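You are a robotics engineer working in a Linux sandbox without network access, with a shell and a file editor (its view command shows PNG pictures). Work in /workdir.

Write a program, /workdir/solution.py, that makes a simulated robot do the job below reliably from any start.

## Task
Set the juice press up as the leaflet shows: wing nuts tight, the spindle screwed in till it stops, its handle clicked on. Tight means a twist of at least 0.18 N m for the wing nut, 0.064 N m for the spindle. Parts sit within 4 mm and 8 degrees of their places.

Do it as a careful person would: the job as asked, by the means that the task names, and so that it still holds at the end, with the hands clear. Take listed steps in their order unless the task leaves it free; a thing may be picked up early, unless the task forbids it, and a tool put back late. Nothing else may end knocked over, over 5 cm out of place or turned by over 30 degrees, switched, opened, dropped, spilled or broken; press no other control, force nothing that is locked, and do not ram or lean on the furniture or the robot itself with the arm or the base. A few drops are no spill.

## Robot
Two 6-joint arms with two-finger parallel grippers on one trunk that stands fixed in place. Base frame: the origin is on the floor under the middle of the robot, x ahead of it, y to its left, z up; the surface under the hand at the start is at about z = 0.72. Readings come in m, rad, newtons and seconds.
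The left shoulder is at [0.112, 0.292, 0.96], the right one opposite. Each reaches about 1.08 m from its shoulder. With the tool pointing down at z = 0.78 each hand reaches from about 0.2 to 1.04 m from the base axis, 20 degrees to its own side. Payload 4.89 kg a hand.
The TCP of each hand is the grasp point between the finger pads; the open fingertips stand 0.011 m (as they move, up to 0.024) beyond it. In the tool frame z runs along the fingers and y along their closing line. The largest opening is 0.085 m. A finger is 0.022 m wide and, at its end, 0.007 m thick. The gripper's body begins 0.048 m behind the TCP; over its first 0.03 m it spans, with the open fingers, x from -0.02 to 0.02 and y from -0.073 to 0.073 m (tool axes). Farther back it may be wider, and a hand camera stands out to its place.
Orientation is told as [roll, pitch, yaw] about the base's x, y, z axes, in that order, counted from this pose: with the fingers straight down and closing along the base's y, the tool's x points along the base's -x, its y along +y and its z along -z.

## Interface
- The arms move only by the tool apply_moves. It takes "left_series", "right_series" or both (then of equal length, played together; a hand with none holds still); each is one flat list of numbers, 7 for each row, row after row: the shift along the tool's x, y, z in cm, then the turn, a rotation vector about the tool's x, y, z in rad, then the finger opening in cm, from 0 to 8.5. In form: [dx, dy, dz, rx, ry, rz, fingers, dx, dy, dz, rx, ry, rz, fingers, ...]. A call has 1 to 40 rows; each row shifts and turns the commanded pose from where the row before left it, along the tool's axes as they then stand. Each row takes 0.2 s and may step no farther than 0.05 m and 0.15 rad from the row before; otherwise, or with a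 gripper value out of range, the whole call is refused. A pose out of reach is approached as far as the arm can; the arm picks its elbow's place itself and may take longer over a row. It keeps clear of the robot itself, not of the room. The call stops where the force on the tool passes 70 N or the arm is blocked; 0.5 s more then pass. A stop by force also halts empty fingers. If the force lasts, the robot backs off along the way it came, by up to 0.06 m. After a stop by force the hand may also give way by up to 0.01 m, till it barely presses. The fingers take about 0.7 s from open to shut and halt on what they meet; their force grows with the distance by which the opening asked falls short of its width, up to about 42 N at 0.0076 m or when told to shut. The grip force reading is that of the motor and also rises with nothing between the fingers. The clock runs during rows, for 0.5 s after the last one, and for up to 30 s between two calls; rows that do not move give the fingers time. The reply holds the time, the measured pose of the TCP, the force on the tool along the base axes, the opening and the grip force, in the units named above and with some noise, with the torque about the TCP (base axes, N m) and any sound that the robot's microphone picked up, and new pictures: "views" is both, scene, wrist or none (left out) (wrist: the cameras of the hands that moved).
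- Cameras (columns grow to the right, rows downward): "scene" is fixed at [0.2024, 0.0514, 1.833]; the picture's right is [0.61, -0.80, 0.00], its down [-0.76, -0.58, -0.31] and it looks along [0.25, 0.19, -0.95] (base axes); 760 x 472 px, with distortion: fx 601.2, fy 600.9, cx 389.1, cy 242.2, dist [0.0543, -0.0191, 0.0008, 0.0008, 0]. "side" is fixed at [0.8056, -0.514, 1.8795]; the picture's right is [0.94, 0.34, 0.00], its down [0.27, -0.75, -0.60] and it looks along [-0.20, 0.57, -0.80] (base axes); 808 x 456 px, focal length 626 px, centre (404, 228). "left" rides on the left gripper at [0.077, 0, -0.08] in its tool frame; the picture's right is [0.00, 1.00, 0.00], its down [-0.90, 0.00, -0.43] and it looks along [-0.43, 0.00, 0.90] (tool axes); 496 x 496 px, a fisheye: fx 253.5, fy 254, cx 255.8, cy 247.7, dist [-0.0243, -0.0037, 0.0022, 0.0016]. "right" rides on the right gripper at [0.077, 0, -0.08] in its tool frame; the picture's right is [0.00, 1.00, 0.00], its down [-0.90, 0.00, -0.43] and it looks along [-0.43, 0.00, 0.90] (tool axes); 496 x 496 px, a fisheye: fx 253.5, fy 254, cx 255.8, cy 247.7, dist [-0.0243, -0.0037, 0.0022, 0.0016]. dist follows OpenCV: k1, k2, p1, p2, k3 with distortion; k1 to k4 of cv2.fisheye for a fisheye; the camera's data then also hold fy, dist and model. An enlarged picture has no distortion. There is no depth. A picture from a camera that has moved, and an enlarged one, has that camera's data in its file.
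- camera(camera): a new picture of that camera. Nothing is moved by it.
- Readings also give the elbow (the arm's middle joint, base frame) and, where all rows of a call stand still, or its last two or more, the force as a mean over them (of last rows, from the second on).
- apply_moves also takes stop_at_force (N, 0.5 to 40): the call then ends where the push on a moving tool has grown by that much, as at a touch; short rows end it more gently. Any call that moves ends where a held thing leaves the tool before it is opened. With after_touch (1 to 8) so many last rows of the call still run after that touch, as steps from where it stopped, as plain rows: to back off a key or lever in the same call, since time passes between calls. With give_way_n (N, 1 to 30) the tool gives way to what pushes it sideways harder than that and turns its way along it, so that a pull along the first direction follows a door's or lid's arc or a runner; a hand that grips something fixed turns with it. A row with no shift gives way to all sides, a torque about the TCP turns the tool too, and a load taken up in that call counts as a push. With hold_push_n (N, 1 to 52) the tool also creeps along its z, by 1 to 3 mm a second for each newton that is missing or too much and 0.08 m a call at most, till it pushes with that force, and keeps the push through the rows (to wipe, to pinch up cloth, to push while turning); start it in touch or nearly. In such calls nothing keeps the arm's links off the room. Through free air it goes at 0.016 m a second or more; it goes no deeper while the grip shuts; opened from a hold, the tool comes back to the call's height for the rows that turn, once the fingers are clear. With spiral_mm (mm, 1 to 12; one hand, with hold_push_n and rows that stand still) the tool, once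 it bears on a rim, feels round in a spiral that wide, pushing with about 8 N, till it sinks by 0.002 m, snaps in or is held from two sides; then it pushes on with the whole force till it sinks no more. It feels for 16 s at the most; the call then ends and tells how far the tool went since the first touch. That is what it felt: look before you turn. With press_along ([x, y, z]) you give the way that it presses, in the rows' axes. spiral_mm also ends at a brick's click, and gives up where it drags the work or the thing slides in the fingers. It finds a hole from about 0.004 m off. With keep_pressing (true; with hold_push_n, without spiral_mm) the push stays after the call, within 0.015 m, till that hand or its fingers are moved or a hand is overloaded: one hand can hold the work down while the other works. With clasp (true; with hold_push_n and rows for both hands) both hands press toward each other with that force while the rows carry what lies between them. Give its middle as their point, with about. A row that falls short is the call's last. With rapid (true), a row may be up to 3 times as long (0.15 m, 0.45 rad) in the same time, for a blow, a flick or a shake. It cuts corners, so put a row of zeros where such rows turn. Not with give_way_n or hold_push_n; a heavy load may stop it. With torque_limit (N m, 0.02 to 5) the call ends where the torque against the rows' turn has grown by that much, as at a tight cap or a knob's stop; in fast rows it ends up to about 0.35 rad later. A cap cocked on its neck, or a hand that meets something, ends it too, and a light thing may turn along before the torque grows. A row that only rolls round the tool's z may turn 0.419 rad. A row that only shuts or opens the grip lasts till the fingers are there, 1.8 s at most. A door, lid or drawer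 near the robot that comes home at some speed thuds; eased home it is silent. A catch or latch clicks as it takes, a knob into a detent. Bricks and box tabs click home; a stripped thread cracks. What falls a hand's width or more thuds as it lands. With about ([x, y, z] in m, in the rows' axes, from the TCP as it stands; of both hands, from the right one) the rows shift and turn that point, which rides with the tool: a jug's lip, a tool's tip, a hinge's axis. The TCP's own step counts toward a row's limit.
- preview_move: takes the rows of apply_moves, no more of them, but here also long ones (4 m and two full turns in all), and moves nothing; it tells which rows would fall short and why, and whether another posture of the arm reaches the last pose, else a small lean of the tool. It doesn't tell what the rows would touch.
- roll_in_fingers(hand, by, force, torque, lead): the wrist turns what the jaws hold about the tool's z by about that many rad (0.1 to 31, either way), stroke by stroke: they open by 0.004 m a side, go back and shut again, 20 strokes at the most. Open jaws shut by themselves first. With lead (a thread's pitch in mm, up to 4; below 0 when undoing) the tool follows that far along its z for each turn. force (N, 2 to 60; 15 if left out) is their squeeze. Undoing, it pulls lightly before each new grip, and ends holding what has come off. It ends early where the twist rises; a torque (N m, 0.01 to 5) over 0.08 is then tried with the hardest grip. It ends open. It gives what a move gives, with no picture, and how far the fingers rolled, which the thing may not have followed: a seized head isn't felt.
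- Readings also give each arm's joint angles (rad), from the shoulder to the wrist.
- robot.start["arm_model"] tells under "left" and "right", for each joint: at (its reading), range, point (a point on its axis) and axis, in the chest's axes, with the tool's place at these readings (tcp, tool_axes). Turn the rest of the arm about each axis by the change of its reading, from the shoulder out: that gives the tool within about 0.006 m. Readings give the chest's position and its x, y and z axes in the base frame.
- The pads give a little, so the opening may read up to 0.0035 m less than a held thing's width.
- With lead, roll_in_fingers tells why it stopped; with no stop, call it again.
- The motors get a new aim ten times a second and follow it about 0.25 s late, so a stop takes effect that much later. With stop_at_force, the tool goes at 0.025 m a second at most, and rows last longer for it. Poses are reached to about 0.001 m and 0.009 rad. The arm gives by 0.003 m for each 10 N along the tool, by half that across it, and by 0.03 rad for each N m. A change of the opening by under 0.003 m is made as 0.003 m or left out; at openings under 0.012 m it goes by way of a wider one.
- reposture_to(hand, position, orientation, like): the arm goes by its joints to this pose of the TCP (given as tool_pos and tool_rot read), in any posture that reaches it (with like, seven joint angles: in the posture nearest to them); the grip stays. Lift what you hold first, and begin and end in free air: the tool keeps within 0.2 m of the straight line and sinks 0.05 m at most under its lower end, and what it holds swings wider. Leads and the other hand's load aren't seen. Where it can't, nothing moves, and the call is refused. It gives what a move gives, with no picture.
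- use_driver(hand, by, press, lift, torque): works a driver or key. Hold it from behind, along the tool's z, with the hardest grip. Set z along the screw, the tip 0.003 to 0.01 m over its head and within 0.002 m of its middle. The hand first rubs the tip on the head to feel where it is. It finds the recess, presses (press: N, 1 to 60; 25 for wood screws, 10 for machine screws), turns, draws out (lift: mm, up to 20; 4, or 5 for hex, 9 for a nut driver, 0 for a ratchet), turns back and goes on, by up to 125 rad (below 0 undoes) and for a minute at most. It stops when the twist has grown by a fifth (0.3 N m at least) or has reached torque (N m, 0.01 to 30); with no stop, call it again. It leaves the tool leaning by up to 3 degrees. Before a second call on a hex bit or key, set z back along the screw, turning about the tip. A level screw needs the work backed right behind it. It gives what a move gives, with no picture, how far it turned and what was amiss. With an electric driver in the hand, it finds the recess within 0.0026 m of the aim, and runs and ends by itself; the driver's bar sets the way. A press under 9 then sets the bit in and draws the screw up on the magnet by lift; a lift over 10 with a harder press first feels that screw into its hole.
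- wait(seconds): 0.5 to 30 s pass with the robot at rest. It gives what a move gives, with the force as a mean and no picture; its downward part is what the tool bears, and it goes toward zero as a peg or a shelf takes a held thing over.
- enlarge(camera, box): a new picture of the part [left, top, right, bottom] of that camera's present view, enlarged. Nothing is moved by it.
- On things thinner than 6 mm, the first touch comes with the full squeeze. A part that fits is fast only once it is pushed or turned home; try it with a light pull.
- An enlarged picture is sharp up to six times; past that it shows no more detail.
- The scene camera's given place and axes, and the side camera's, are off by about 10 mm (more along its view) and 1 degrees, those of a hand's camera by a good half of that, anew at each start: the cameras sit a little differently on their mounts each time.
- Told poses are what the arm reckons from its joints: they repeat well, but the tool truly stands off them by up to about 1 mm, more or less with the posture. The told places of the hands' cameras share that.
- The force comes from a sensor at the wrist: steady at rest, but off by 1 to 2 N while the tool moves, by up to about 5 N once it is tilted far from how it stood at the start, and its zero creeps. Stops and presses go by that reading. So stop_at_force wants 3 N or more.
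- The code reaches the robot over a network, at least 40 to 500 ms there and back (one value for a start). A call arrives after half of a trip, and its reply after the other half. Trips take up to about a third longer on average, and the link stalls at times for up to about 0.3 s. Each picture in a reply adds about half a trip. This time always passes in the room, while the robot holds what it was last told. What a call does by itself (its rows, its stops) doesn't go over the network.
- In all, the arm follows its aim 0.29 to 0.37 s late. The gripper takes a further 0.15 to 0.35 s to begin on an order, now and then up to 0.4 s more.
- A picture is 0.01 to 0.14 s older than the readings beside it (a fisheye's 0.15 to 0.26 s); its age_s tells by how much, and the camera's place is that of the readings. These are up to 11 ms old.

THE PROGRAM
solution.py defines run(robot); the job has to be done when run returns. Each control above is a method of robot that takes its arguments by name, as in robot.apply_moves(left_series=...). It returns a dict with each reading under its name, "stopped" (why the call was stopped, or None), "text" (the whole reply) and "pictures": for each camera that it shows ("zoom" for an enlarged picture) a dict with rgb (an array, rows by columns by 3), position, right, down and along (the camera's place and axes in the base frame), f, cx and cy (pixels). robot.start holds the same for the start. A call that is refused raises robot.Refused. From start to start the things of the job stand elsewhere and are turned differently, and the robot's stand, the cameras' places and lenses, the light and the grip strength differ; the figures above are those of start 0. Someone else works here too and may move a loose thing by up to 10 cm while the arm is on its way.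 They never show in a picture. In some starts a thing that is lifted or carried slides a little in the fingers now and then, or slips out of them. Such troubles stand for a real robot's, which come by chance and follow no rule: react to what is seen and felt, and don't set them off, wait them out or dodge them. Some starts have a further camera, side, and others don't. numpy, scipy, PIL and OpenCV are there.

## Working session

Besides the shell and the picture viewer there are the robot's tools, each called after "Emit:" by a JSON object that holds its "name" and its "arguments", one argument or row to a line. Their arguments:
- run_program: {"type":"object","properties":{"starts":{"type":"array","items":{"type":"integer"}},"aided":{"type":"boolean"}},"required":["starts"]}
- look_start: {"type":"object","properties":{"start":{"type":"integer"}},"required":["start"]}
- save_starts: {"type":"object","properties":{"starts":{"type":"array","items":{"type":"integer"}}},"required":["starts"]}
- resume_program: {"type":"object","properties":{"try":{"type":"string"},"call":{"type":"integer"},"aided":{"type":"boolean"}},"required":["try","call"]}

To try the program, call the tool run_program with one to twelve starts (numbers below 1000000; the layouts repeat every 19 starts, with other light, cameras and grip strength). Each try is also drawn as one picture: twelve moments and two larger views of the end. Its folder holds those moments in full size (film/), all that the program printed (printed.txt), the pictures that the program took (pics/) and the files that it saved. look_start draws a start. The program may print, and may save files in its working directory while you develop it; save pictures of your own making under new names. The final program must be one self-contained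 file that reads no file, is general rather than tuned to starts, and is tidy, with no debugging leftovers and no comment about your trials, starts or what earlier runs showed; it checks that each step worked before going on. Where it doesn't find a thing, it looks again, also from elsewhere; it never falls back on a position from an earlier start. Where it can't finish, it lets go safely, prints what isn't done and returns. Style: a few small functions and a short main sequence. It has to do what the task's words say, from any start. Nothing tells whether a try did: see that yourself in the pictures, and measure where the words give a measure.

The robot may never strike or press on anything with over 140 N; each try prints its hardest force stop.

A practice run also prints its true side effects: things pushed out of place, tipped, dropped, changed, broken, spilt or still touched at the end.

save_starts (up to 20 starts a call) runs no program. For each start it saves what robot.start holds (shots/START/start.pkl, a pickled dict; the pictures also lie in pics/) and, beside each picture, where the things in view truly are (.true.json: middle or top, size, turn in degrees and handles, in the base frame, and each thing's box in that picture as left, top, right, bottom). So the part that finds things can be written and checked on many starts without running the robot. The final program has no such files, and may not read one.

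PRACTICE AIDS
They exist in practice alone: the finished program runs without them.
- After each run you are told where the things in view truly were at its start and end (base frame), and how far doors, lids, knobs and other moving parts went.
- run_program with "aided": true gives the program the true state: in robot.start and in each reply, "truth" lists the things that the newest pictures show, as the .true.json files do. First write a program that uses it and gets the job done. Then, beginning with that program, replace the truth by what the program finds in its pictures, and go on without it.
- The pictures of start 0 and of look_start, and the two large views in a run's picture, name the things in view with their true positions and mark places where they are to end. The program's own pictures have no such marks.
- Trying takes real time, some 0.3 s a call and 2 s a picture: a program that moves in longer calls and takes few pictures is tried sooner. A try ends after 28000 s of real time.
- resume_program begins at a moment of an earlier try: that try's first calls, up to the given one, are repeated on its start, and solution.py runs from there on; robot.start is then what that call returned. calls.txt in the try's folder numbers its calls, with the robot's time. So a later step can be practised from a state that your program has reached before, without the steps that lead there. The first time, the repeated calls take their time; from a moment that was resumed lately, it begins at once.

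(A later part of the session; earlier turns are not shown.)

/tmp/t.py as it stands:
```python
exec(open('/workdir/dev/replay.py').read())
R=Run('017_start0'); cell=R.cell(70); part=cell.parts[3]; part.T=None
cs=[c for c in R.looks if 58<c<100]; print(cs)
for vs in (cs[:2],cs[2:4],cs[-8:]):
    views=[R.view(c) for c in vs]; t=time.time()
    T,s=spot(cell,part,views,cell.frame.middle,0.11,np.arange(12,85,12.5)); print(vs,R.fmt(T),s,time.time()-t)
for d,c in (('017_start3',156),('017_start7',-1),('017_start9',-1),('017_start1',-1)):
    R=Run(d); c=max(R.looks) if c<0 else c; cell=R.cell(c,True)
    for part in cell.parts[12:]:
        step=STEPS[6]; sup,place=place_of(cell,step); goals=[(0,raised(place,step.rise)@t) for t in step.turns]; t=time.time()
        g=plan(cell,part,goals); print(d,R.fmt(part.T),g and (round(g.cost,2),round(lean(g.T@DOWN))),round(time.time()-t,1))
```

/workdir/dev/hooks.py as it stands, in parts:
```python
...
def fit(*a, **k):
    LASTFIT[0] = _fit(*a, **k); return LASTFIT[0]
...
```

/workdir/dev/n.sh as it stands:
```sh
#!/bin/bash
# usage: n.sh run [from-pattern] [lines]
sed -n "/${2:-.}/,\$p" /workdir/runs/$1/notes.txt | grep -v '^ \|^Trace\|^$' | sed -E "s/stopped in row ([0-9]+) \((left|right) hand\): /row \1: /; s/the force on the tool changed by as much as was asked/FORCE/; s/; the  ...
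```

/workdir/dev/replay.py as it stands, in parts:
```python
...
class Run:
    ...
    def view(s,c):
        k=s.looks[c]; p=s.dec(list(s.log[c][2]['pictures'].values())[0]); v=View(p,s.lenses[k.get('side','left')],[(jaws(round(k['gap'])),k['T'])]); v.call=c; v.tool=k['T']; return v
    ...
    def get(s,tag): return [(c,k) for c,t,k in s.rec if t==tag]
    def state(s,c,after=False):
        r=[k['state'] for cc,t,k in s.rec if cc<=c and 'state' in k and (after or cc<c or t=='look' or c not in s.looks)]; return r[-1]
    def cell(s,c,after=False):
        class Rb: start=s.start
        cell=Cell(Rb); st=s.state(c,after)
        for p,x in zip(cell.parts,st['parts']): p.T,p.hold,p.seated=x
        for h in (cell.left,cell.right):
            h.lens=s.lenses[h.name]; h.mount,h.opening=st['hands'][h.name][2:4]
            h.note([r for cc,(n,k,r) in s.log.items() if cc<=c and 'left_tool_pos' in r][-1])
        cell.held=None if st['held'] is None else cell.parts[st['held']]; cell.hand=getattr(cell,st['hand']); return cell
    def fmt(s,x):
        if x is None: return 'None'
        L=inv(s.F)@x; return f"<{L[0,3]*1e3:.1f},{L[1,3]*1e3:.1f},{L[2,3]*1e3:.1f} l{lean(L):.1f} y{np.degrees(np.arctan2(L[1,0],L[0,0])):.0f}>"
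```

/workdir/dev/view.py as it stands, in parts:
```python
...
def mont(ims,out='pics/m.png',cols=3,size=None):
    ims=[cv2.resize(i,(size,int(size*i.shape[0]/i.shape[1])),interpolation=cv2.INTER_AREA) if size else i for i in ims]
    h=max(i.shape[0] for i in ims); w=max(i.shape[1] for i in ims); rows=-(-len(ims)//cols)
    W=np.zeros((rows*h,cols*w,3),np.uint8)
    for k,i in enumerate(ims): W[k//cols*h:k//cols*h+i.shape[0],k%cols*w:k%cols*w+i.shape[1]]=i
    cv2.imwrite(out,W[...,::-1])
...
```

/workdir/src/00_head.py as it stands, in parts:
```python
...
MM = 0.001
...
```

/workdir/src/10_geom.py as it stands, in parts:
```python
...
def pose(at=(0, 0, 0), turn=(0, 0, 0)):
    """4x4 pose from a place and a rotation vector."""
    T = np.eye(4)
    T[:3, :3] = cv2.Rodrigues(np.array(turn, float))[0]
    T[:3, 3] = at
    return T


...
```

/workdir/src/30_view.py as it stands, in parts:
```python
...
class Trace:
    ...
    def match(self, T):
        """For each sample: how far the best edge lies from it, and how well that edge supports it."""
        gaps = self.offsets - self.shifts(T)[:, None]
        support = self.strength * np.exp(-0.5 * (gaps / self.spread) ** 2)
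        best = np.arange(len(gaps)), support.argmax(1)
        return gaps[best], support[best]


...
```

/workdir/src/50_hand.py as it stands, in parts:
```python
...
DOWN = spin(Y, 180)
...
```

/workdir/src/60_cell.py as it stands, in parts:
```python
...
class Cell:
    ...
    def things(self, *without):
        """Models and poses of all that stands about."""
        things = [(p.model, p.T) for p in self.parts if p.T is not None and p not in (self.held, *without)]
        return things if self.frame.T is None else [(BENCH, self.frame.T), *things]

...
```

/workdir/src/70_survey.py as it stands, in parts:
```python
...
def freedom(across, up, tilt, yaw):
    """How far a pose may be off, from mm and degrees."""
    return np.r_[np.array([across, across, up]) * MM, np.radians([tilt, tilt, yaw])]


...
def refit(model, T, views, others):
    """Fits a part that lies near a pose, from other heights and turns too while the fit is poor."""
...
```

```bash
cd /workdir && export OMP_NUM_THREADS=1 OPENBLAS_NUM_THREADS=1 && grep -h "survey missing" runs/017_*/notes.txt runs/009*/notes.txt; sed -i 's/for part in cell.parts\[12:\]:/for part in [p for p in cell.parts[12:] if p.T is not None]:/; 2,6d' /tmp/t.py; python /tmp/t.py; echo;  W=150 dev/n.sh 017_start1 'find beaker' 12
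```

```text
[20 39s] survey missing [] cpu 23s
[20 36s] survey missing ['wing nut'] cpu 22s
[20 36s] survey missing [] cpu 21s
[20 35s] survey missing ['wing nut', 'washer'] cpu 28s
[20 35s] survey missing [] cpu 25s
[20 34s] survey missing [] cpu 28s
[20 39s] survey missing [] cpu 23s
[20 35s] survey missing ['washer'] cpu 24s
[20 35s] survey missing [] cpu 29s
017_start3 <-137.7,-244.9,13.6 l32.7 y-0> (1.17, 24) 4.0
017_start7 <-121.2,-243.7,13.7 l29.4 y-3> (0.5, 24) 3.0
017_start7 <-122.6,-179.5,13.9 l31.6 y-2> (0.92, 24) 2.7
017_start9 <-121.7,-245.8,14.2 l33.1 y-1> (1.17, 24) 3.6
017_start9 <-120.5,-179.4,12.9 l26.7 y0> (0.92, 12) 3.9
017_start1 <-123.1,-253.1,14.6 l34.1 y-1> (1.17, 24) 3.0
017_start1 <-250.0,-260.3,0.6 l0.1 y-30> (0.5, 0) 0.5

[24 62s]   find beaker <-189.3,184.7,0.4 l0.0 y-2> 0.594
[26 64s]   approach Grip(w44 c0.0 tilt0) <-189.2,184.7,0.4 l0.0 y-3> 0.599 lean 0
[29 71s]    close_on TROUBLE the beaker is no longer there
[35 81s]   find beaker <-203.1,248.9,0.3 l0.0 y1> 0.532
[37 86s]   approach Grip(w44 c0.0 tilt0) <-203.3,248.6,0.5 l0.0 y-0> 0.547 lean 0
[41 96s]   close_on gap 43.2 F [-0.4,-0.2,0.6] off [0.4,0.4,0.9]
[43 99s]   hold <-203.1,249.2,20.0 l0.5 y-0> moved [-0.4,-0.1,-0.1] [-0.2,-0.5,-0.0] 0.62 gap 43.2 F [0.2,0.4,-1.5]
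[45 104s]    hold <-92.4,0.4,29.8 l0.5 y-75> moved [0.3,0.9,-0.1] [0.1,-0.5,0.2] 0.574 gap 43.2 F [0.3,0.3,0.4]
[45 104s]   carry <-90.9,0.2,12.1 l0.0 y-75> 0.44 lean 1
[47 108s]      ! {stop_at_force: 8} row 7: FORCE[] F [0.9,0.0,0.5] M [0.01,0.01,0.01]
[47 108s]   lower <-90.9,0.0,12.9 l0.1 y-75> gap 43.2 F [0.9,0.0,0.5]
[49 114s]   release gap 52.0 F [0.8,0.8,-0.8]
```

Emit:
{"name": "run_program", "arguments": {
  "starts": [0,3,9,12]
}}

```text
start 0: the program ran to its end; ended at 1717 s after 774 calls; force stops 0; side effects: none; picture: runs/018_start0/film.png
truly, at the start (base frame, m): juice beaker middle [0.422, 0.456, 0.741], turned -54.0 degrees; juice pan middle [0.624, 0.44, 0.732], turned 19.0 degrees; drain disc middle [0.379, 0.183, 0.725], turned -52.0 degrees; press basket middle [0.324, 0.316, 0.757], turned 106.0 degrees; pressing plate middle [0.552, 0.585, 0.736], turned -8.0 degrees; cross beam middle [0.69, 0.022, 0.751], turned -90.0 degrees; washer middle [0.445, 0.082, 0.738], turned -90.0 degrees; washer middle [0.445, 0.017, 0.738], turned -90.0 degrees; wing nut middle [0.68, 0.162, 0.728], turned 125.0 degrees; wing nut middle [0.563, -0.079, 0.736], turned 1.0 degrees; spindle middle [0.535, -0.043, 0.784], turned -90.0 degrees; press handle middle [0.678, 0.264, 0.729], turned 69.0 degrees; mill seal middle [0.61, -0.14, 0.76], turned -13.0 degrees; cone sieve middle [0.52, -0.164, 0.76], turned 89.0 degrees; parts board middle [0.568, 0.022, 0.74], turned -90.0 degrees; brass collar middle [0.595, -0.195, 0.76], turned -124.0 degrees
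truly, at the end (base frame, m): juice beaker middle [0.483, 0.262, 0.753], turned -132.0 degrees; juice pan middle [0.561, 0.263, 0.794], turned -89.0 degrees; drain disc middle [0.576, 0.263, 0.791], turned 8.0 degrees; press basket middle [0.576, 0.264, 0.828], turned 5.0 degrees; pressing plate middle [0.576, 0.264, 0.865], turned -70.0 degrees; cross beam middle [0.575, 0.262, 0.928], turned 90.0 degrees; washer middle [0.574, 0.184, 0.932], turned -179.0 degrees; washer middle [0.575, 0.34, 0.932], turned 15.0 degrees; wing nut middle [0.575, 0.34, 0.944], turned 80.0 degrees; wing nut middle [0.575, 0.184, 0.944], turned 51.0 degrees; spindle middle [0.575, 0.262, 0.939], turned 57.0 degrees; press handle middle [0.575, 0.262, 0.993], turned 90.0 degrees
pan, attempt 1: the pan was not found
pan, attempt 2: the pan was not found
pan, attempt 3: the pan was not found
pan, attempt 4: the pan was not found
pan, attempt 5: the pan was not found
pan, attempt 6: the pan was not found
basket, attempt 1: the arm did not arrive: stopped in row 8 (left hand): the held thing left the tool; the commanded pose is now the measured one
basket, attempt 2: the basket is not in the hand
wing nut, attempt 1: the wing nut could not be approached
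wing nut, attempt 1: the arm did not arrive: None
The juice press is set up.

start 3: the program ran to its end; ended at 822 s after 389 calls; force stops 0; side effects: none; picture: runs/018_start3/film.png
truly, at the start (base frame, m): juice beaker middle [0.491, 0.372, 0.741], turned -82.0 degrees; juice pan middle [0.718, 0.438, 0.732], turned 83.0 degrees; drain disc middle [0.401, -0.04, 0.725], turned -136.0 degrees; press basket middle [0.382, 0.423, 0.757], turned 160.0 degrees; pressing plate middle [0.541, 0.52, 0.736], turned -94.0 degrees; cross beam middle [0.498, 0.076, 0.747], turned -10.0 degrees; washer middle [0.545, 0.082, 0.739], turned -90.0 degrees; washer middle [0.545, 0.017, 0.738], turned -90.0 degrees; wing nut middle [0.877, -0.019, 0.728], turned 22.0 degrees; wing nut middle [0.797, 0.213, 0.728], turned -93.0 degrees; spindle middle [0.635, -0.043, 0.784], turned -90.0 degrees; press handle middle [0.453, 0.21, 0.729], turned 90.0 degrees; parts board middle [0.668, 0.022, 0.74], turned -90.0 degrees
truly, at the end (base frame, m): juice beaker middle [0.583, 0.262, 0.753], turned -149.0 degrees; juice pan middle [0.662, 0.262, 0.794], turned -90.0 degrees; drain disc middle [0.401, -0.04, 0.725], turned -136.0 degrees; press basket middle [0.382, 0.423, 0.757], turned 160.0 degrees; pressing plate middle [0.541, 0.52, 0.736], turned -94.0 degrees; cross beam middle [0.498, 0.076, 0.747], turned -10.0 degrees; washer middle [0.545, 0.082, 0.739], turned -90.0 degrees; washer middle [0.545, 0.017, 0.738], turned -90.0 degrees; wing nut middle [0.877, -0.019, 0.728], turned 22.0 degrees; wing nut middle [0.797, 0.213, 0.728], turned -93.0 degrees; spindle middle [0.635, -0.043, 0.784], turned -90.0 degrees; press handle middle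 [0.453, 0.21, 0.729], turned 90.0 degrees
drain disc, attempt 1: the drain disc was not found
drain disc, attempt 2: the drain disc was not found
drain disc, attempt 3: the drain disc was not found
drain disc, attempt 4: the drain disc was not found
drain disc, attempt 5: the drain disc was not found
drain disc, attempt 6: the drain disc was not found
drain disc, attempt 7: the drain disc was not found
Stopped: the drain disc could not be fitted. Not fitted: drain disc, basket, pressing plate, cross beam, washer, washer, wing nut, wing nut, spindle, handle

start 9: the program ran to its end; ended at 1078 s after 525 calls; force stops 0; side effects: none; picture: runs/018_start9/film.png
truly, at the start (base frame, m): juice beaker middle [0.358, 0.287, 0.741], turned 56.0 degrees; juice pan middle [0.666, 0.5, 0.732], turned 55.0 degrees; drain disc middle [0.556, 0.076, 0.733], turned -172.0 degrees; press basket middle [0.474, 0.44, 0.757], turned -55.0 degrees; pressing plate middle [0.486, 0.561, 0.736], turned 91.0 degrees; cross beam middle [0.645, 0.117, 0.748], turned -35.0 degrees; washer middle [0.495, 0.082, 0.738], turned -90.0 degrees; washer middle [0.495, 0.017, 0.738], turned -90.0 degrees; wing nut middle [0.642, -0.004, 0.736], turned 109.0 degrees; wing nut middle [0.452, 0.249, 0.728], turned -52.0 degrees; spindle middle [0.585, -0.043, 0.784], turned -90.0 degrees; press handle middle [0.368, 0.061, 0.729], turned 130.0 degrees; cone sieve middle [0.57, -0.164, 0.76], turned 89.0 degrees; parts board middle [0.618, 0.022, 0.74], turned -90.0 degrees; auger middle [0.49, -0.214, 0.76], turned -96.0 degrees; mill seal middle [0.66, -0.14, 0.76], turned -13.0 degrees
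truly, at the end (base frame, m): juice beaker middle [0.533, 0.262, 0.753], turned -34.0 degrees; juice pan middle [0.612, 0.263, 0.794], turned -89.0 degrees; drain disc middle [0.626, 0.262, 0.791], turned -144.0 degrees; press basket middle [0.626, 0.262, 0.828], turned -56.0 degrees; pressing plate middle [0.626, 0.262, 0.865], turned 138.0 degrees; cross beam middle [0.624, 0.262, 0.928], turned -90.0 degrees; washer middle [0.625, 0.185, 0.932], turned -180.0 degrees; washer middle [0.624, 0.34, 0.932], turned 15.0 degrees; wing nut middle [0.625, 0.184, 0.944], turned 46.0 degrees; wing nut middle [0.625, 0.34, 0.944], turned -106.0 degrees; spindle middle [0.624, 0.262, 0.939], turned -148.0 degrees; press handle middle [0.624, 0.262, 0.993], turned 90.0 degrees
The juice press is set up.

start 12: the program ran to its end; ended at 1497 s after 709 calls; force stops 0; side effects: none; picture: runs/018_start12/film.png
truly, at the start (base frame, m): juice beaker middle [0.516, 0.586, 0.741], turned -102.0 degrees; juice pan middle [0.75, 0.493, 0.732], turned -91.0 degrees; drain disc middle [0.608, 0.482, 0.725], turned 46.0 degrees; press basket middle [0.452, 0.472, 0.757], turned -114.0 degrees; pressing plate middle [0.69, 0.613, 0.736], turned -88.0 degrees; cross beam middle [0.782, 0.176, 0.745], turned 105.0 degrees; washer middle [0.545, 0.132, 0.738], turned -90.0 degrees; washer middle [0.545, 0.067, 0.738], turned -90.0 degrees; wing nut middle [0.539, 0.0, 0.736], turned 24.0 degrees; wing nut middle [0.422, 0.165, 0.728], turned -123.0 degrees; spindle middle [0.635, 0.007, 0.784], turned -90.0 degrees; press handle middle [0.69, 0.138, 0.737], turned -124.0 degrees; cone sieve middle [0.62, -0.114, 0.76], turned 89.0 degrees; auger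 middle [0.54, -0.164, 0.76], turned -96.0 degrees; mill seal middle [0.71, -0.09, 0.76], turned -13.0 degrees; parts board middle [0.668, 0.072, 0.74], turned -90.0 degrees
truly, at the end (base frame, m): juice beaker middle [0.585, 0.311, 0.753], turned -132.0 degrees; juice pan middle [0.661, 0.311, 0.794], turned -91.0 degrees; drain disc middle [0.675, 0.311, 0.791], turned -27.0 degrees; press basket middle [0.676, 0.311, 0.828], turned -112.0 degrees; pressing plate middle [0.675, 0.311, 0.865], turned -147.0 degrees; cross beam middle [0.676, 0.311, 0.928], turned -90.0 degrees; washer middle [0.675, 0.234, 0.932], turned -162.0 degrees; washer middle [0.675, 0.39, 0.932], turned -179.0 degrees; wing nut middle [0.675, 0.39, 0.944], turned 78.0 degrees; wing nut middle [0.422, 0.165, 0.728], turned -123.0 degrees; spindle middle [0.635, 0.007, 0.784], turned -90.0 degrees; press handle middle [0.69, 0.138, 0.737], turned -124.0 degrees
pan, attempt 1: the pan was not found
pan, attempt 2: the pan was not found
pan, attempt 3: the pan was not found
pan, attempt 4: the pan was not found
wing nut, attempt 1: the wing nut was not found
wing nut, attempt 2: the wing nut was not found
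wing nut, attempt 3: the wing nut was not found
wing nut, attempt 4: the wing nut was not found
wing nut, attempt 5: the wing nut was not found
wing nut, attempt 6: the wing nut was not found
wing nut, attempt 7: the wing nut was not found
Stopped: the wing nut could not be fitted. Not fitted: wing nut, spindle, handle
```

```bash
cd /workdir && export OMP_NUM_THREADS=1 OPENBLAS_NUM_THREADS=1 && W=150 dev/n.sh 018_start9 'find spindle' 80 | grep -v "None \[\]" | sed -E 's/gap [0-9.]+ F/F/' 
```

```text
[418 879s]   find spindle <-39.0,-304.0,7.4 l0.0 y-1> 0.612
[420 882s]   approach Grip(w28 c0.0 tilt0) <-39.0,-304.0,7.6 l0.0 y-2> 0.754 lean 0
[425 892s]   close_on F [-0.4,1.6,0.2] off [-0.1,0.2,-0.2]
[427 896s]   hold <-38.9,-303.7,46.8 l0.7 y-2> moved [-0.4,0.8,-0.2] [0.7,0.2,0.1] 0.682 F [-1.2,1.6,-0.8]
[429 901s]    hold <-0.6,-0.8,237.7 l0.4 y-60> moved [0.7,0.1,0.1] [-0.3,-0.1,0.0] 0.416 F [-0.8,1.5,-0.9]
[429 901s]   carry <-0.1,0.3,171.5 l0.0 y-60> 0.564 lean 1
[431 908s]      ! {stop_at_force: 8} row 25: FORCE[] F [-0.4,0.9,0.5] M [-0.19,-0.1,0.02]
[431 908s]   lower <1.1,1.2,172.2 l0.4 y-60> F [-0.4,0.9,0.5]
[433 913s]   release F [-0.4,1.7,-0.7]
[434 913s]   confirm spindle <1.1,0.4,172.6 l0.3 y-60> 0.779
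[437 924s]   regrip <-0.2,-0.0,280.8 l179.8 y-30> -2.67 F [-0.4,1.6,0.5] tw 0.02 0.0
[440 933s]   follow <0.5,-0.5,170.1 l0.0 y-19> 0.726
[443 941s]   regrip <0.9,-0.5,279.0 l179.6 y-19> -2.85 F [0.1,1.9,0.4] tw -0.01 -0.02
[446 948s]   follow <0.5,-0.5,167.5 l0.0 y13> 0.7
[449 955s]   regrip <0.6,-0.4,276.6 l179.8 y-32> -2.63 F [-1.1,1.6,0.4] tw -0.02 -0.01
[452 962s]   follow <0.5,-0.5,165.0 l0.0 y59> 0.697
[455 970s]   regrip <-0.3,0.1,273.7 l179.9 y-31> -2.65 F [-1.2,1.5,0.5] tw 0.0 0.0
[456 972s]     ! {hold_push_n: 4,torque_limit: 0.09} row 9: the torque grew by the amount asked[] F [-0.4,1.3,1.3] M [-0.22,-0.09,-0.07]
[468 988s]   tighten True 0.15 0.37 -0.39
[470 990s]   follow <0.5,-0.5,163.7 l0.0 y-68> 0.68
[471 994s] do DONE spindle
[475 999s]   find handle <-256.1,-200.5,-0.3 l0.0 y130> 0.72
[477 1003s]   approach Grip(w26 c0.0 tilt0) <-256.0,-200.8,0.2 l0.0 y130> 0.636 lean 0
[482 1012s]   close_on F [-0.5,1.5,0.6] off [-0.5,0.1,-0.4]
[484 1015s]   hold <-255.5,-201.3,19.9 l0.4 y130> moved [-0.8,0.0,-0.0] [0.4,0.1,-0.1] 0.662 F [-0.4,1.8,-0.1]
[486 1020s]    hold <0.1,-0.4,290.2 l0.4 y90> moved [-0.0,-0.3,0.0] [0.3,-0.2,-0.0] 0.53 F [-0.3,1.4,0.6]
[486 1020s]   carry <0.4,-1.4,268.0 l0.0 y90> 0.613 lean 0
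[488 1025s]   lower <0.5,-1.0,267.8 l0.1 y90> F [-0.3,2.9,-0.2]
[489 1026s]   press <0.1,-1.3,266.4 l0.1 y90> F [-0.9,2.6,0.0] []
[490 1028s]   press <0.1,-1.3,266.4 l0.1 y90> F [-0.8,2.6,0.0] []
[491 1029s]   press <0.0,-1.2,265.9 l0.2 y90> F [-0.8,2.6,2.4] []
[492 1030s]   press <0.0,-1.1,265.9 l0.2 y90> F [-0.8,2.7,3.4] []
[493 1032s]   press <-0.0,-1.1,265.8 l0.3 y90> F [-0.7,2.5,5.5] []
[494 1033s]   press <-0.0,-1.1,265.8 l0.3 y90> F [-1.1,3.0,5.3] []
[495 1034s]   press <0.0,-1.1,265.7 l0.2 y90> F [-0.8,3.0,7.4] []
[496 1036s]   press <0.1,-1.2,265.6 l0.2 y90> F [-1.2,3.0,9.7] []
[497 1037s]   press <0.1,-1.2,265.6 l0.2 y90> F [-0.9,2.9,9.9] []
[498 1038s]   press <0.3,-1.3,265.5 l0.1 y90> F [-2.0,2.9,11.8] []
[499 1040s]   press <0.4,-1.3,265.5 l0.1 y90> F [-1.5,2.7,11.8] []
[500 1041s]   press <0.5,-1.2,265.5 l0.0 y90> F [-2.5,3.3,14.0] []
[501 1042s]   press <0.6,-1.2,265.4 l0.0 y90> F [-2.8,3.2,16.2] []
[502 1044s]   press <0.7,-1.1,265.3 l0.0 y90> F [-3.0,3.5,16.0] []
[503 1045s]   press <0.8,-1.0,265.2 l0.3 y90> F [-3.4,3.4,18.1] []
[504 1046s]   press <0.7,-1.1,265.0 l0.4 y90> F [-1.6,4.8,19.6] []
[505 1048s]   press <0.8,-1.0,264.9 l0.3 y90> F [-3.3,3.4,20.0] []
[506 1049s]   press <0.7,-0.8,263.7 l0.4 y90> F [-1.5,3.0,19.4] []
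[507 1050s]   press <0.8,-0.8,263.5 l0.3 y90> F [-3.2,3.1,19.6] []
[508 1052s]   press <0.8,-1.2,263.2 l0.5 y90> F [-1.8,4.5,21.1] []
[509 1053s]     ! {} None [heard: snap] F [-4.7,4.3,18.8] M [-0.34,0.14,0.01]
[509 1053s]   press <0.5,-0.9,261.6 l0.2 y90> F [-4.7,4.3,18.8] [heard: snap]
[510 1054s]   press <0.5,-0.9,261.6 l0.3 y90> F [-3.9,5.9,19.6] []
[511 1056s]   press <0.5,-1.0,260.7 l0.3 y90> F [-3.6,5.6,20.1] []
[512 1057s]   press <0.6,-0.9,260.7 l0.3 y90> F [-4.1,3.3,21.9] []
[513 1058s]   press <0.6,-0.9,260.7 l0.2 y90> F [-4.0,3.4,24.1] []
[514 1060s]   press <0.6,-0.9,260.7 l0.2 y90> F [-4.3,3.1,24.0] []
[515 1061s]   press <0.6,-0.9,260.6 l0.2 y90> F [-4.6,3.5,26.3] []
[516 1062s]   press <0.6,-0.9,260.4 l0.2 y90> F [-5.1,3.6,28.1] []
[517 1064s]   press <0.6,-0.9,260.4 l0.2 y90> F [-4.6,3.6,28.0] []
[518 1065s]   press <0.6,-0.9,260.3 l0.2 y90> F [-5.0,3.7,30.4] []
[519 1065s]   hold <0.3,-0.5,264.8 l0.9 y90> moved [0.4,-0.1,-4.4] [1.0,0.1,-0.2] 0.532 F [-5.0,3.7,30.4]
[521 1069s]     ! {stop_at_force: 5} row 5: FORCE[] F [-0.3,2.4,-0.2] M [-0.33,0.03,0.02]
[521 1069s]   pull <0.1,-0.4,264.9 l1.0 y90> F [-0.3,2.4,-0.2]
[523 1074s]   release F [-0.4,1.5,0.2]
[524 1074s]   confirm handle <0.2,-0.2,264.8 l0.9 y90> 0.703
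[524 1074s] do DONE handle
[525 1078s] end cpu 74.992
```

```bash
cd /workdir && export OMP_NUM_THREADS=1 OPENBLAS_NUM_THREADS=1 && cat > /tmp/t.py <<'EOF'
exec(open('/workdir/dev/replay.py').read())
import re
ims=[]
for d,done,idx in (('018_start0','DONE beaker',3),('018_start3','DONE pan',7),('018_start12','DONE beaker',3),('018_start12','DONE wing',10)):
    R=Run(d); c0=[int(re.match(r'\[(\d+)',l).group(1)) for l in open(R.d+'/notes.txt') if done in l][0]
    cs=[c for c in R.looks if c>c0][:2]; cell=R.cell(cs[0]); part=cell.parts[idx]
    if part.seated: part=cell.parts[idx+1]
    views=[R.view(c) for c in cs]; others=cell.things(part)[1:]
    print(d,cs,R.fmt(part.T),[R.log[c][0] for c in cs])
    if part.T is None: continue
    T,s=refit(part.model,part.T,views,others)
    print('  ',R.fmt(T),round(s,2),[round(fit(part.model,T,[v],freedom(.3,.3,.3,.3),[.7*MM],others)[1],2) for v in views], 'dist',[round(np.linalg.norm(v.eye-part.middle),3) for v in views],[round(v.data['f']) for v in views])
    ims+=[v.rgb for v in views]
mont(ims,cols=4,size=320)
EOF
python /tmp/t.py
```

```text
018_start0 [42, 44] None ['camera', 'camera']
018_start3 [62, 64] None ['camera', 'camera']
018_start12 [58, 60] None ['camera', 'camera']
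018_start12 [474, 476] None ['camera', 'camera']Traceback (most recent call last):
  File "/tmp/t.py", line 14, in <module>
    mont(ims,cols=4,size=320)
    ~~~~^^^^^^^^^^^^^^^^^^^^^
  File "/workdir/dev/view.py", line 11, in mont
    h=max(i.shape[0] for i in ims); w=max(i.shape[1] for i in ims); rows=-(-len(ims)//cols)
ValueError: max() iterable argument is empty
```

```bash
cd /workdir && export OMP_NUM_THREADS=1 OPENBLAS_NUM_THREADS=1 && cat > /tmp/t.py <<'EOF'
exec(open('/workdir/dev/replay.py').read())
R=Run('017_start0')
for c in list(R.looks)[:26]:
    n,k,r=R.log[c]
    if n=='enlarge':
        b=k['box']; p=r['pictures']['zoom']; print(c,'centre',(b[0]+b[2])//2,(b[1]+b[3])//2,'half',(b[2]-b[0])//2,'f',round(p['f']),'naive',round(254*248/((b[2]-b[0])/2)),end=' | ')
R=Run('018_start9')
print([ (R.log[c][2]['left_ft_torque'][2]) for c in range(454,469)])
print(R.log[509][2].get('heard'))
for d in ('018_start0','018_start9','018_start12'):
    R=Run(d); ends=[c for c,t,k in R.rec if t=='tighten']
    for e in ends: print(d,e,[R.log[c][2]['left_ft_torque'][2] for c in range(e-13,e+1) if 'left_ft_torque' in R.log[c][2]])
EOF
python /tmp/t.py; grep -h "tighten\|DONE\|TROUBLE" runs/018_start0/notes.txt | cut -c1-130 | sed -n '8,40p'
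```

```text
4 centre 273 285 half 122 f 389 naive 516 | 6 centre 254 247 half 120 f 436 naive 525 | 8 centre 255 246 half 121 f 430 naive 521 | 10 centre 254 247 half 120 f 436 naive 525 | 12 centre 254 247 half 121 f 430 naive 521 | 14 centre 255 247 half 121 f 430 naive 521 | 16 centre 255 247 half 105 f 522 naive 600 | 18 centre 254 246 half 132 f 378 naive 477 | 20 centre 255 246 half 121 f 430 naive 521 | 22 centre 249 246 half 69 f 859 naive 913 | 24 centre 250 246 half 70 f 846 naive 900 | 26 centre 250 247 half 60 f 1003 naive 1050 | 29 centre 248 302 half 83 f 644 naive 759 | 32 centre 248 301 half 83 f 645 naive 759 | 34 centre 250 292 half 108 f 463 naive 583 | 39 centre 251 250 half 60 f 1003 naive 1050 | 41 centre 250 245 half 102 f 539 naive 618 | 43 centre 251 246 half 102 f 540 naive 618 | 45 centre 172 231 half 125 f 319 naive 504 | 48 centre 157 297 half 157 f 116 naive 401 | 51 centre 157 297 half 157 f 116 naive 401 | 58 centre 171 256 half 149 f 156 naive 423 | 62 centre 250 245 half 102 f 539 naive 618 | [0.0, 0.0, -0.07, 0.09, 0.1, 0.11, 0.11, 0.11, 0.11, 0.12, 0.12, 0.12, 0.11, 0.39, 0.37]
snap
018_start0 557 [0.03, 0.04, 0.02, 0.01, -0.2, 0.21, 0.19, 0.25, 0.29, 0.31, 0.32, 0.41, 0.47]
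018_start0 660 [0.07, 0.04, 0.05, 0.03, 0.04, -0.19, 0.22, 0.23, 0.27, 0.28, 0.4, 0.32, 0.42]
018_start0 715 [0.04, 0.03, 0.03, -0.05, 0.13, 0.14, 0.14, 0.15, 0.15, 0.15, 0.15, 0.16, 0.46, 0.59]
018_start9 284 [-0.01, -0.23, 0.13, 0.24, 0.25, 0.23, 0.27, 0.34, 0.37, 0.15, 0.12, 0.1, 0.29, 0.26]
018_start9 294 [0.12, 0.1, 0.29, 0.26, 0.0, 0.0, 0.0, -0.03, -0.39, 0.08, 0.21, 0.5, 0.5]
018_start9 401 [0.0, -0.23, 0.12, 0.15, 0.1, 0.09, 0.11, 0.29, 0.23, 0.22, 0.23, 0.23, 0.25, 0.25]
018_start9 411 [0.23, 0.23, 0.25, 0.25, 0.0, 0.01, 0.0, 0.03, -0.33, 0.1, 0.3, 0.39, 0.38]
018_start9 468 [0.0, -0.07, 0.09, 0.1, 0.11, 0.11, 0.11, 0.11, 0.12, 0.12, 0.12, 0.11, 0.39, 0.37]
018_start12 469 [0.03, 0.01, 0.01, 0.01, 0.04, -0.25, 0.17, 0.28, 0.31, 0.34, 0.35, 0.41, 0.42]
[296 637s] do DONE pan cpu 18s
[316 682s] do DONE drain disc
[330 710s]    carry TROUBLE the arm did not arrive: stopped in row 8 (left hand): the held thing left the tool; the commanded pose
[366 780s] do DONE basket
[386 828s] do DONE pressing plate
[406 879s] do DONE cross beam
[426 922s] do DONE washer
[446 967s] do DONE washer
[457 988s]    approach TROUBLE the wing nut could not be approached
[557 1221s]   tighten True 0.38 0.47 1.85
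[560 1228s] do DONE wing nut cpu 9s
[561 1231s]    find TROUBLE the arm did not arrive: None
[660 1462s]   tighten True 0.39 0.42 2.07
[663 1468s] do DONE wing nut
[715 1596s]   tighten True 0.18 0.59 -1.01
[718 1603s] do DONE spindle
[773 1713s] do DONE handle
```

```bash
cd /workdir && export OMP_NUM_THREADS=1 OPENBLAS_NUM_THREADS=1 && W=170 dev/n.sh 018_start0 'DONE drain' 16 | sed -E 's/ F \[[-0-9.,]*\]//'; echo; W=170 dev/n.sh 018_start0 '446 967s. do' 9| sed -E 's/ F \[[-0-9.,]*\]//'; python - <<'EOF'
exec(open('/workdir/dev/replay.py').read())
R=Run('018_start0')
for c in list(range(447,458))+[560,561,562]:
    n,k,r=R.log[c]
    if 'left_tool_pos' in r:
        T=pose(r['left_tool_pos'],Rotation.from_euler('xyz',r['left_tool_rot']).as_rotvec())@DOWN
        s=np.reshape(k['left_series'],(-1,7))
        print(' ',c,r['time_s'],R.fmt(T),len(s),r['left_joint angles'],[l for l in r['text'].splitlines() if not l.startswith(('left_', 'right', 'chest', 'time','left joints'))])
    else: print(' ',c,R.fmt(R.state(c)['parts'][10][0]))
EOF
```

```text
[316 682s] do DONE drain disc
[320 689s]   find basket <-250.3,53.8,-0.2 l0.0 y1> 0.69
[322 693s]   approach Grip(w4 c0.5 tilt12) <-250.5,53.6,0.4 l0.0 y1> 0.735 lean 12
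[327 704s]   close_on gap 4.5 off [0.1,-0.3,0.1]
[329 707s]   hold <-249.0,55.4,20.9 l1.6 y2> moved [0.7,1.5,0.2] [-1.3,-0.9,-0.4] 0.752 gap 4.5
[330 710s]      ! {} row 8: the held thing left the tool[heard: thud] M [0.03,-0.04,0.0]
[330 710s]    carry TROUBLE the arm did not arrive: row 8: the held thing left the tool
[346 737s]    search basket <-243.1,52.3,-0.2 l0.0 y0>
[346 737s]   find basket <-243.1,52.3,-0.2 l0.0 y0> 0.651
[350 744s]   approach Grip(w4 c0.0 tilt0) <-243.9,52.3,0.5 l0.0 y-1> 0.644 lean 0
[355 755s]   close_on gap 4.0 off [-0.9,0.5,0.2]
[357 758s]   hold <-241.6,55.0,20.9 l3.1 y-1> moved [-1.2,0.9,-0.2] [0.6,-2.9,0.1] 0.599 gap 4.0
[359 765s]    hold <-3.9,0.4,99.2 l2.1 y-105> moved [1.7,-1.4,0.1] [1.0,1.5,0.1] 0.585 gap 4.0
[361 767s]    hold <-0.4,1.9,101.0 l1.7 y-105> moved [1.4,-0.2,0.2] [-0.8,1.6,0.0] 0.875 gap 4.0
[361 767s]   carry <1.1,0.9,71.3 l0.0 y-105> 0.759 lean 2
[363 773s]   lower <0.3,1.8,72.7 l0.1 y-105> gap 4.0

[446 967s] do DONE washer
[450 973s]   find wing nut <97.5,-105.7,9.3 l90.0 y125> 0.693
[457 988s]    approach TROUBLE the wing nut could not be approached
[463 998s]   find wing nut <97.4,-105.6,8.6 l90.5 y125> 0.73
[465 1002s]   approach Grip(w37.6 c0.8 tilt72) <97.4,-105.5,8.6 l90.2 y125> 0.769 lean 18
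[470 1013s]   close_on gap 38.1 off [-0.5,-0.2,0.6]
[472 1016s]   hold <97.4,-104.6,28.6 l91.0 y125> moved [-0.0,0.7,-0.1] [0.5,0.8,0.1] 0.726 gap 38.1
[474 1023s]    hold <-0.9,78.0,243.7 l0.7 y105> moved [0.2,0.6,-0.5] [0.3,-0.5,-0.4] 0.683 gap 38.1
[474 1023s]   carry <0.2,78.4,221.8 l0.0 y105> 0.56 lean 73
  447 970.1 <140.1,-108.0,182.6 l154.7 y165> 8 [0.202, 0.859, 0.0, 0.897, 1.316, 1.595, -0.056] []
  448 <97.4,-105.2,9.1 l90.4 y125>
  449 973.1 <62.2,-99.1,182.7 l179.7 y180> 7 [0.206, 0.436, 0.0, 1.667, 2.1, 1.574, 0.206] []
  450 <97.4,-105.2,9.1 l90.4 y125>
  451 978.9 <111.2,-96.9,85.2 l161.9 y-145> 14 [0.112, 0.73, 0.0, 1.426, 1.911, 1.367, 0.698] []
  452 <97.5,-105.7,9.3 l90.0 y125>
  453 <97.3,-105.6,9.4 l89.9 y125>
  454 984.2 <107.9,-91.5,87.4 l161.0 y-146> 4 [0.086, 0.698, 0.0, 1.491, 1.977, 1.314, 0.656] []
  455 <97.7,-105.2,9.4 l81.8 y125>
  456 987.7 <110.9,-93.6,86.3 l159.7 y-146> 4 [0.093, 0.728, 0.0, 1.429, 1.899, 1.328, 0.668] []
  457 <98.0,-105.0,7.1 l83.3 y125>
  560 1227.5 <0.1,77.7,313.6 l179.7 y79> 15 [-0.105, 0.059, 0.0, 1.791, 1.854, 1.573, -1.866] []
  561 1231.4 <-12.6,-375.9,191.3 l154.4 y80> 14 [0.752, 0.82, 0.0, 0.991, 1.555, 1.941, -0.948] []
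  562 1233.0 <-12.5,-375.9,191.3 l154.4 y80> 2 [0.752, 0.82, 0.0, 0.991, 1.555, 1.941, -0.948] []
```

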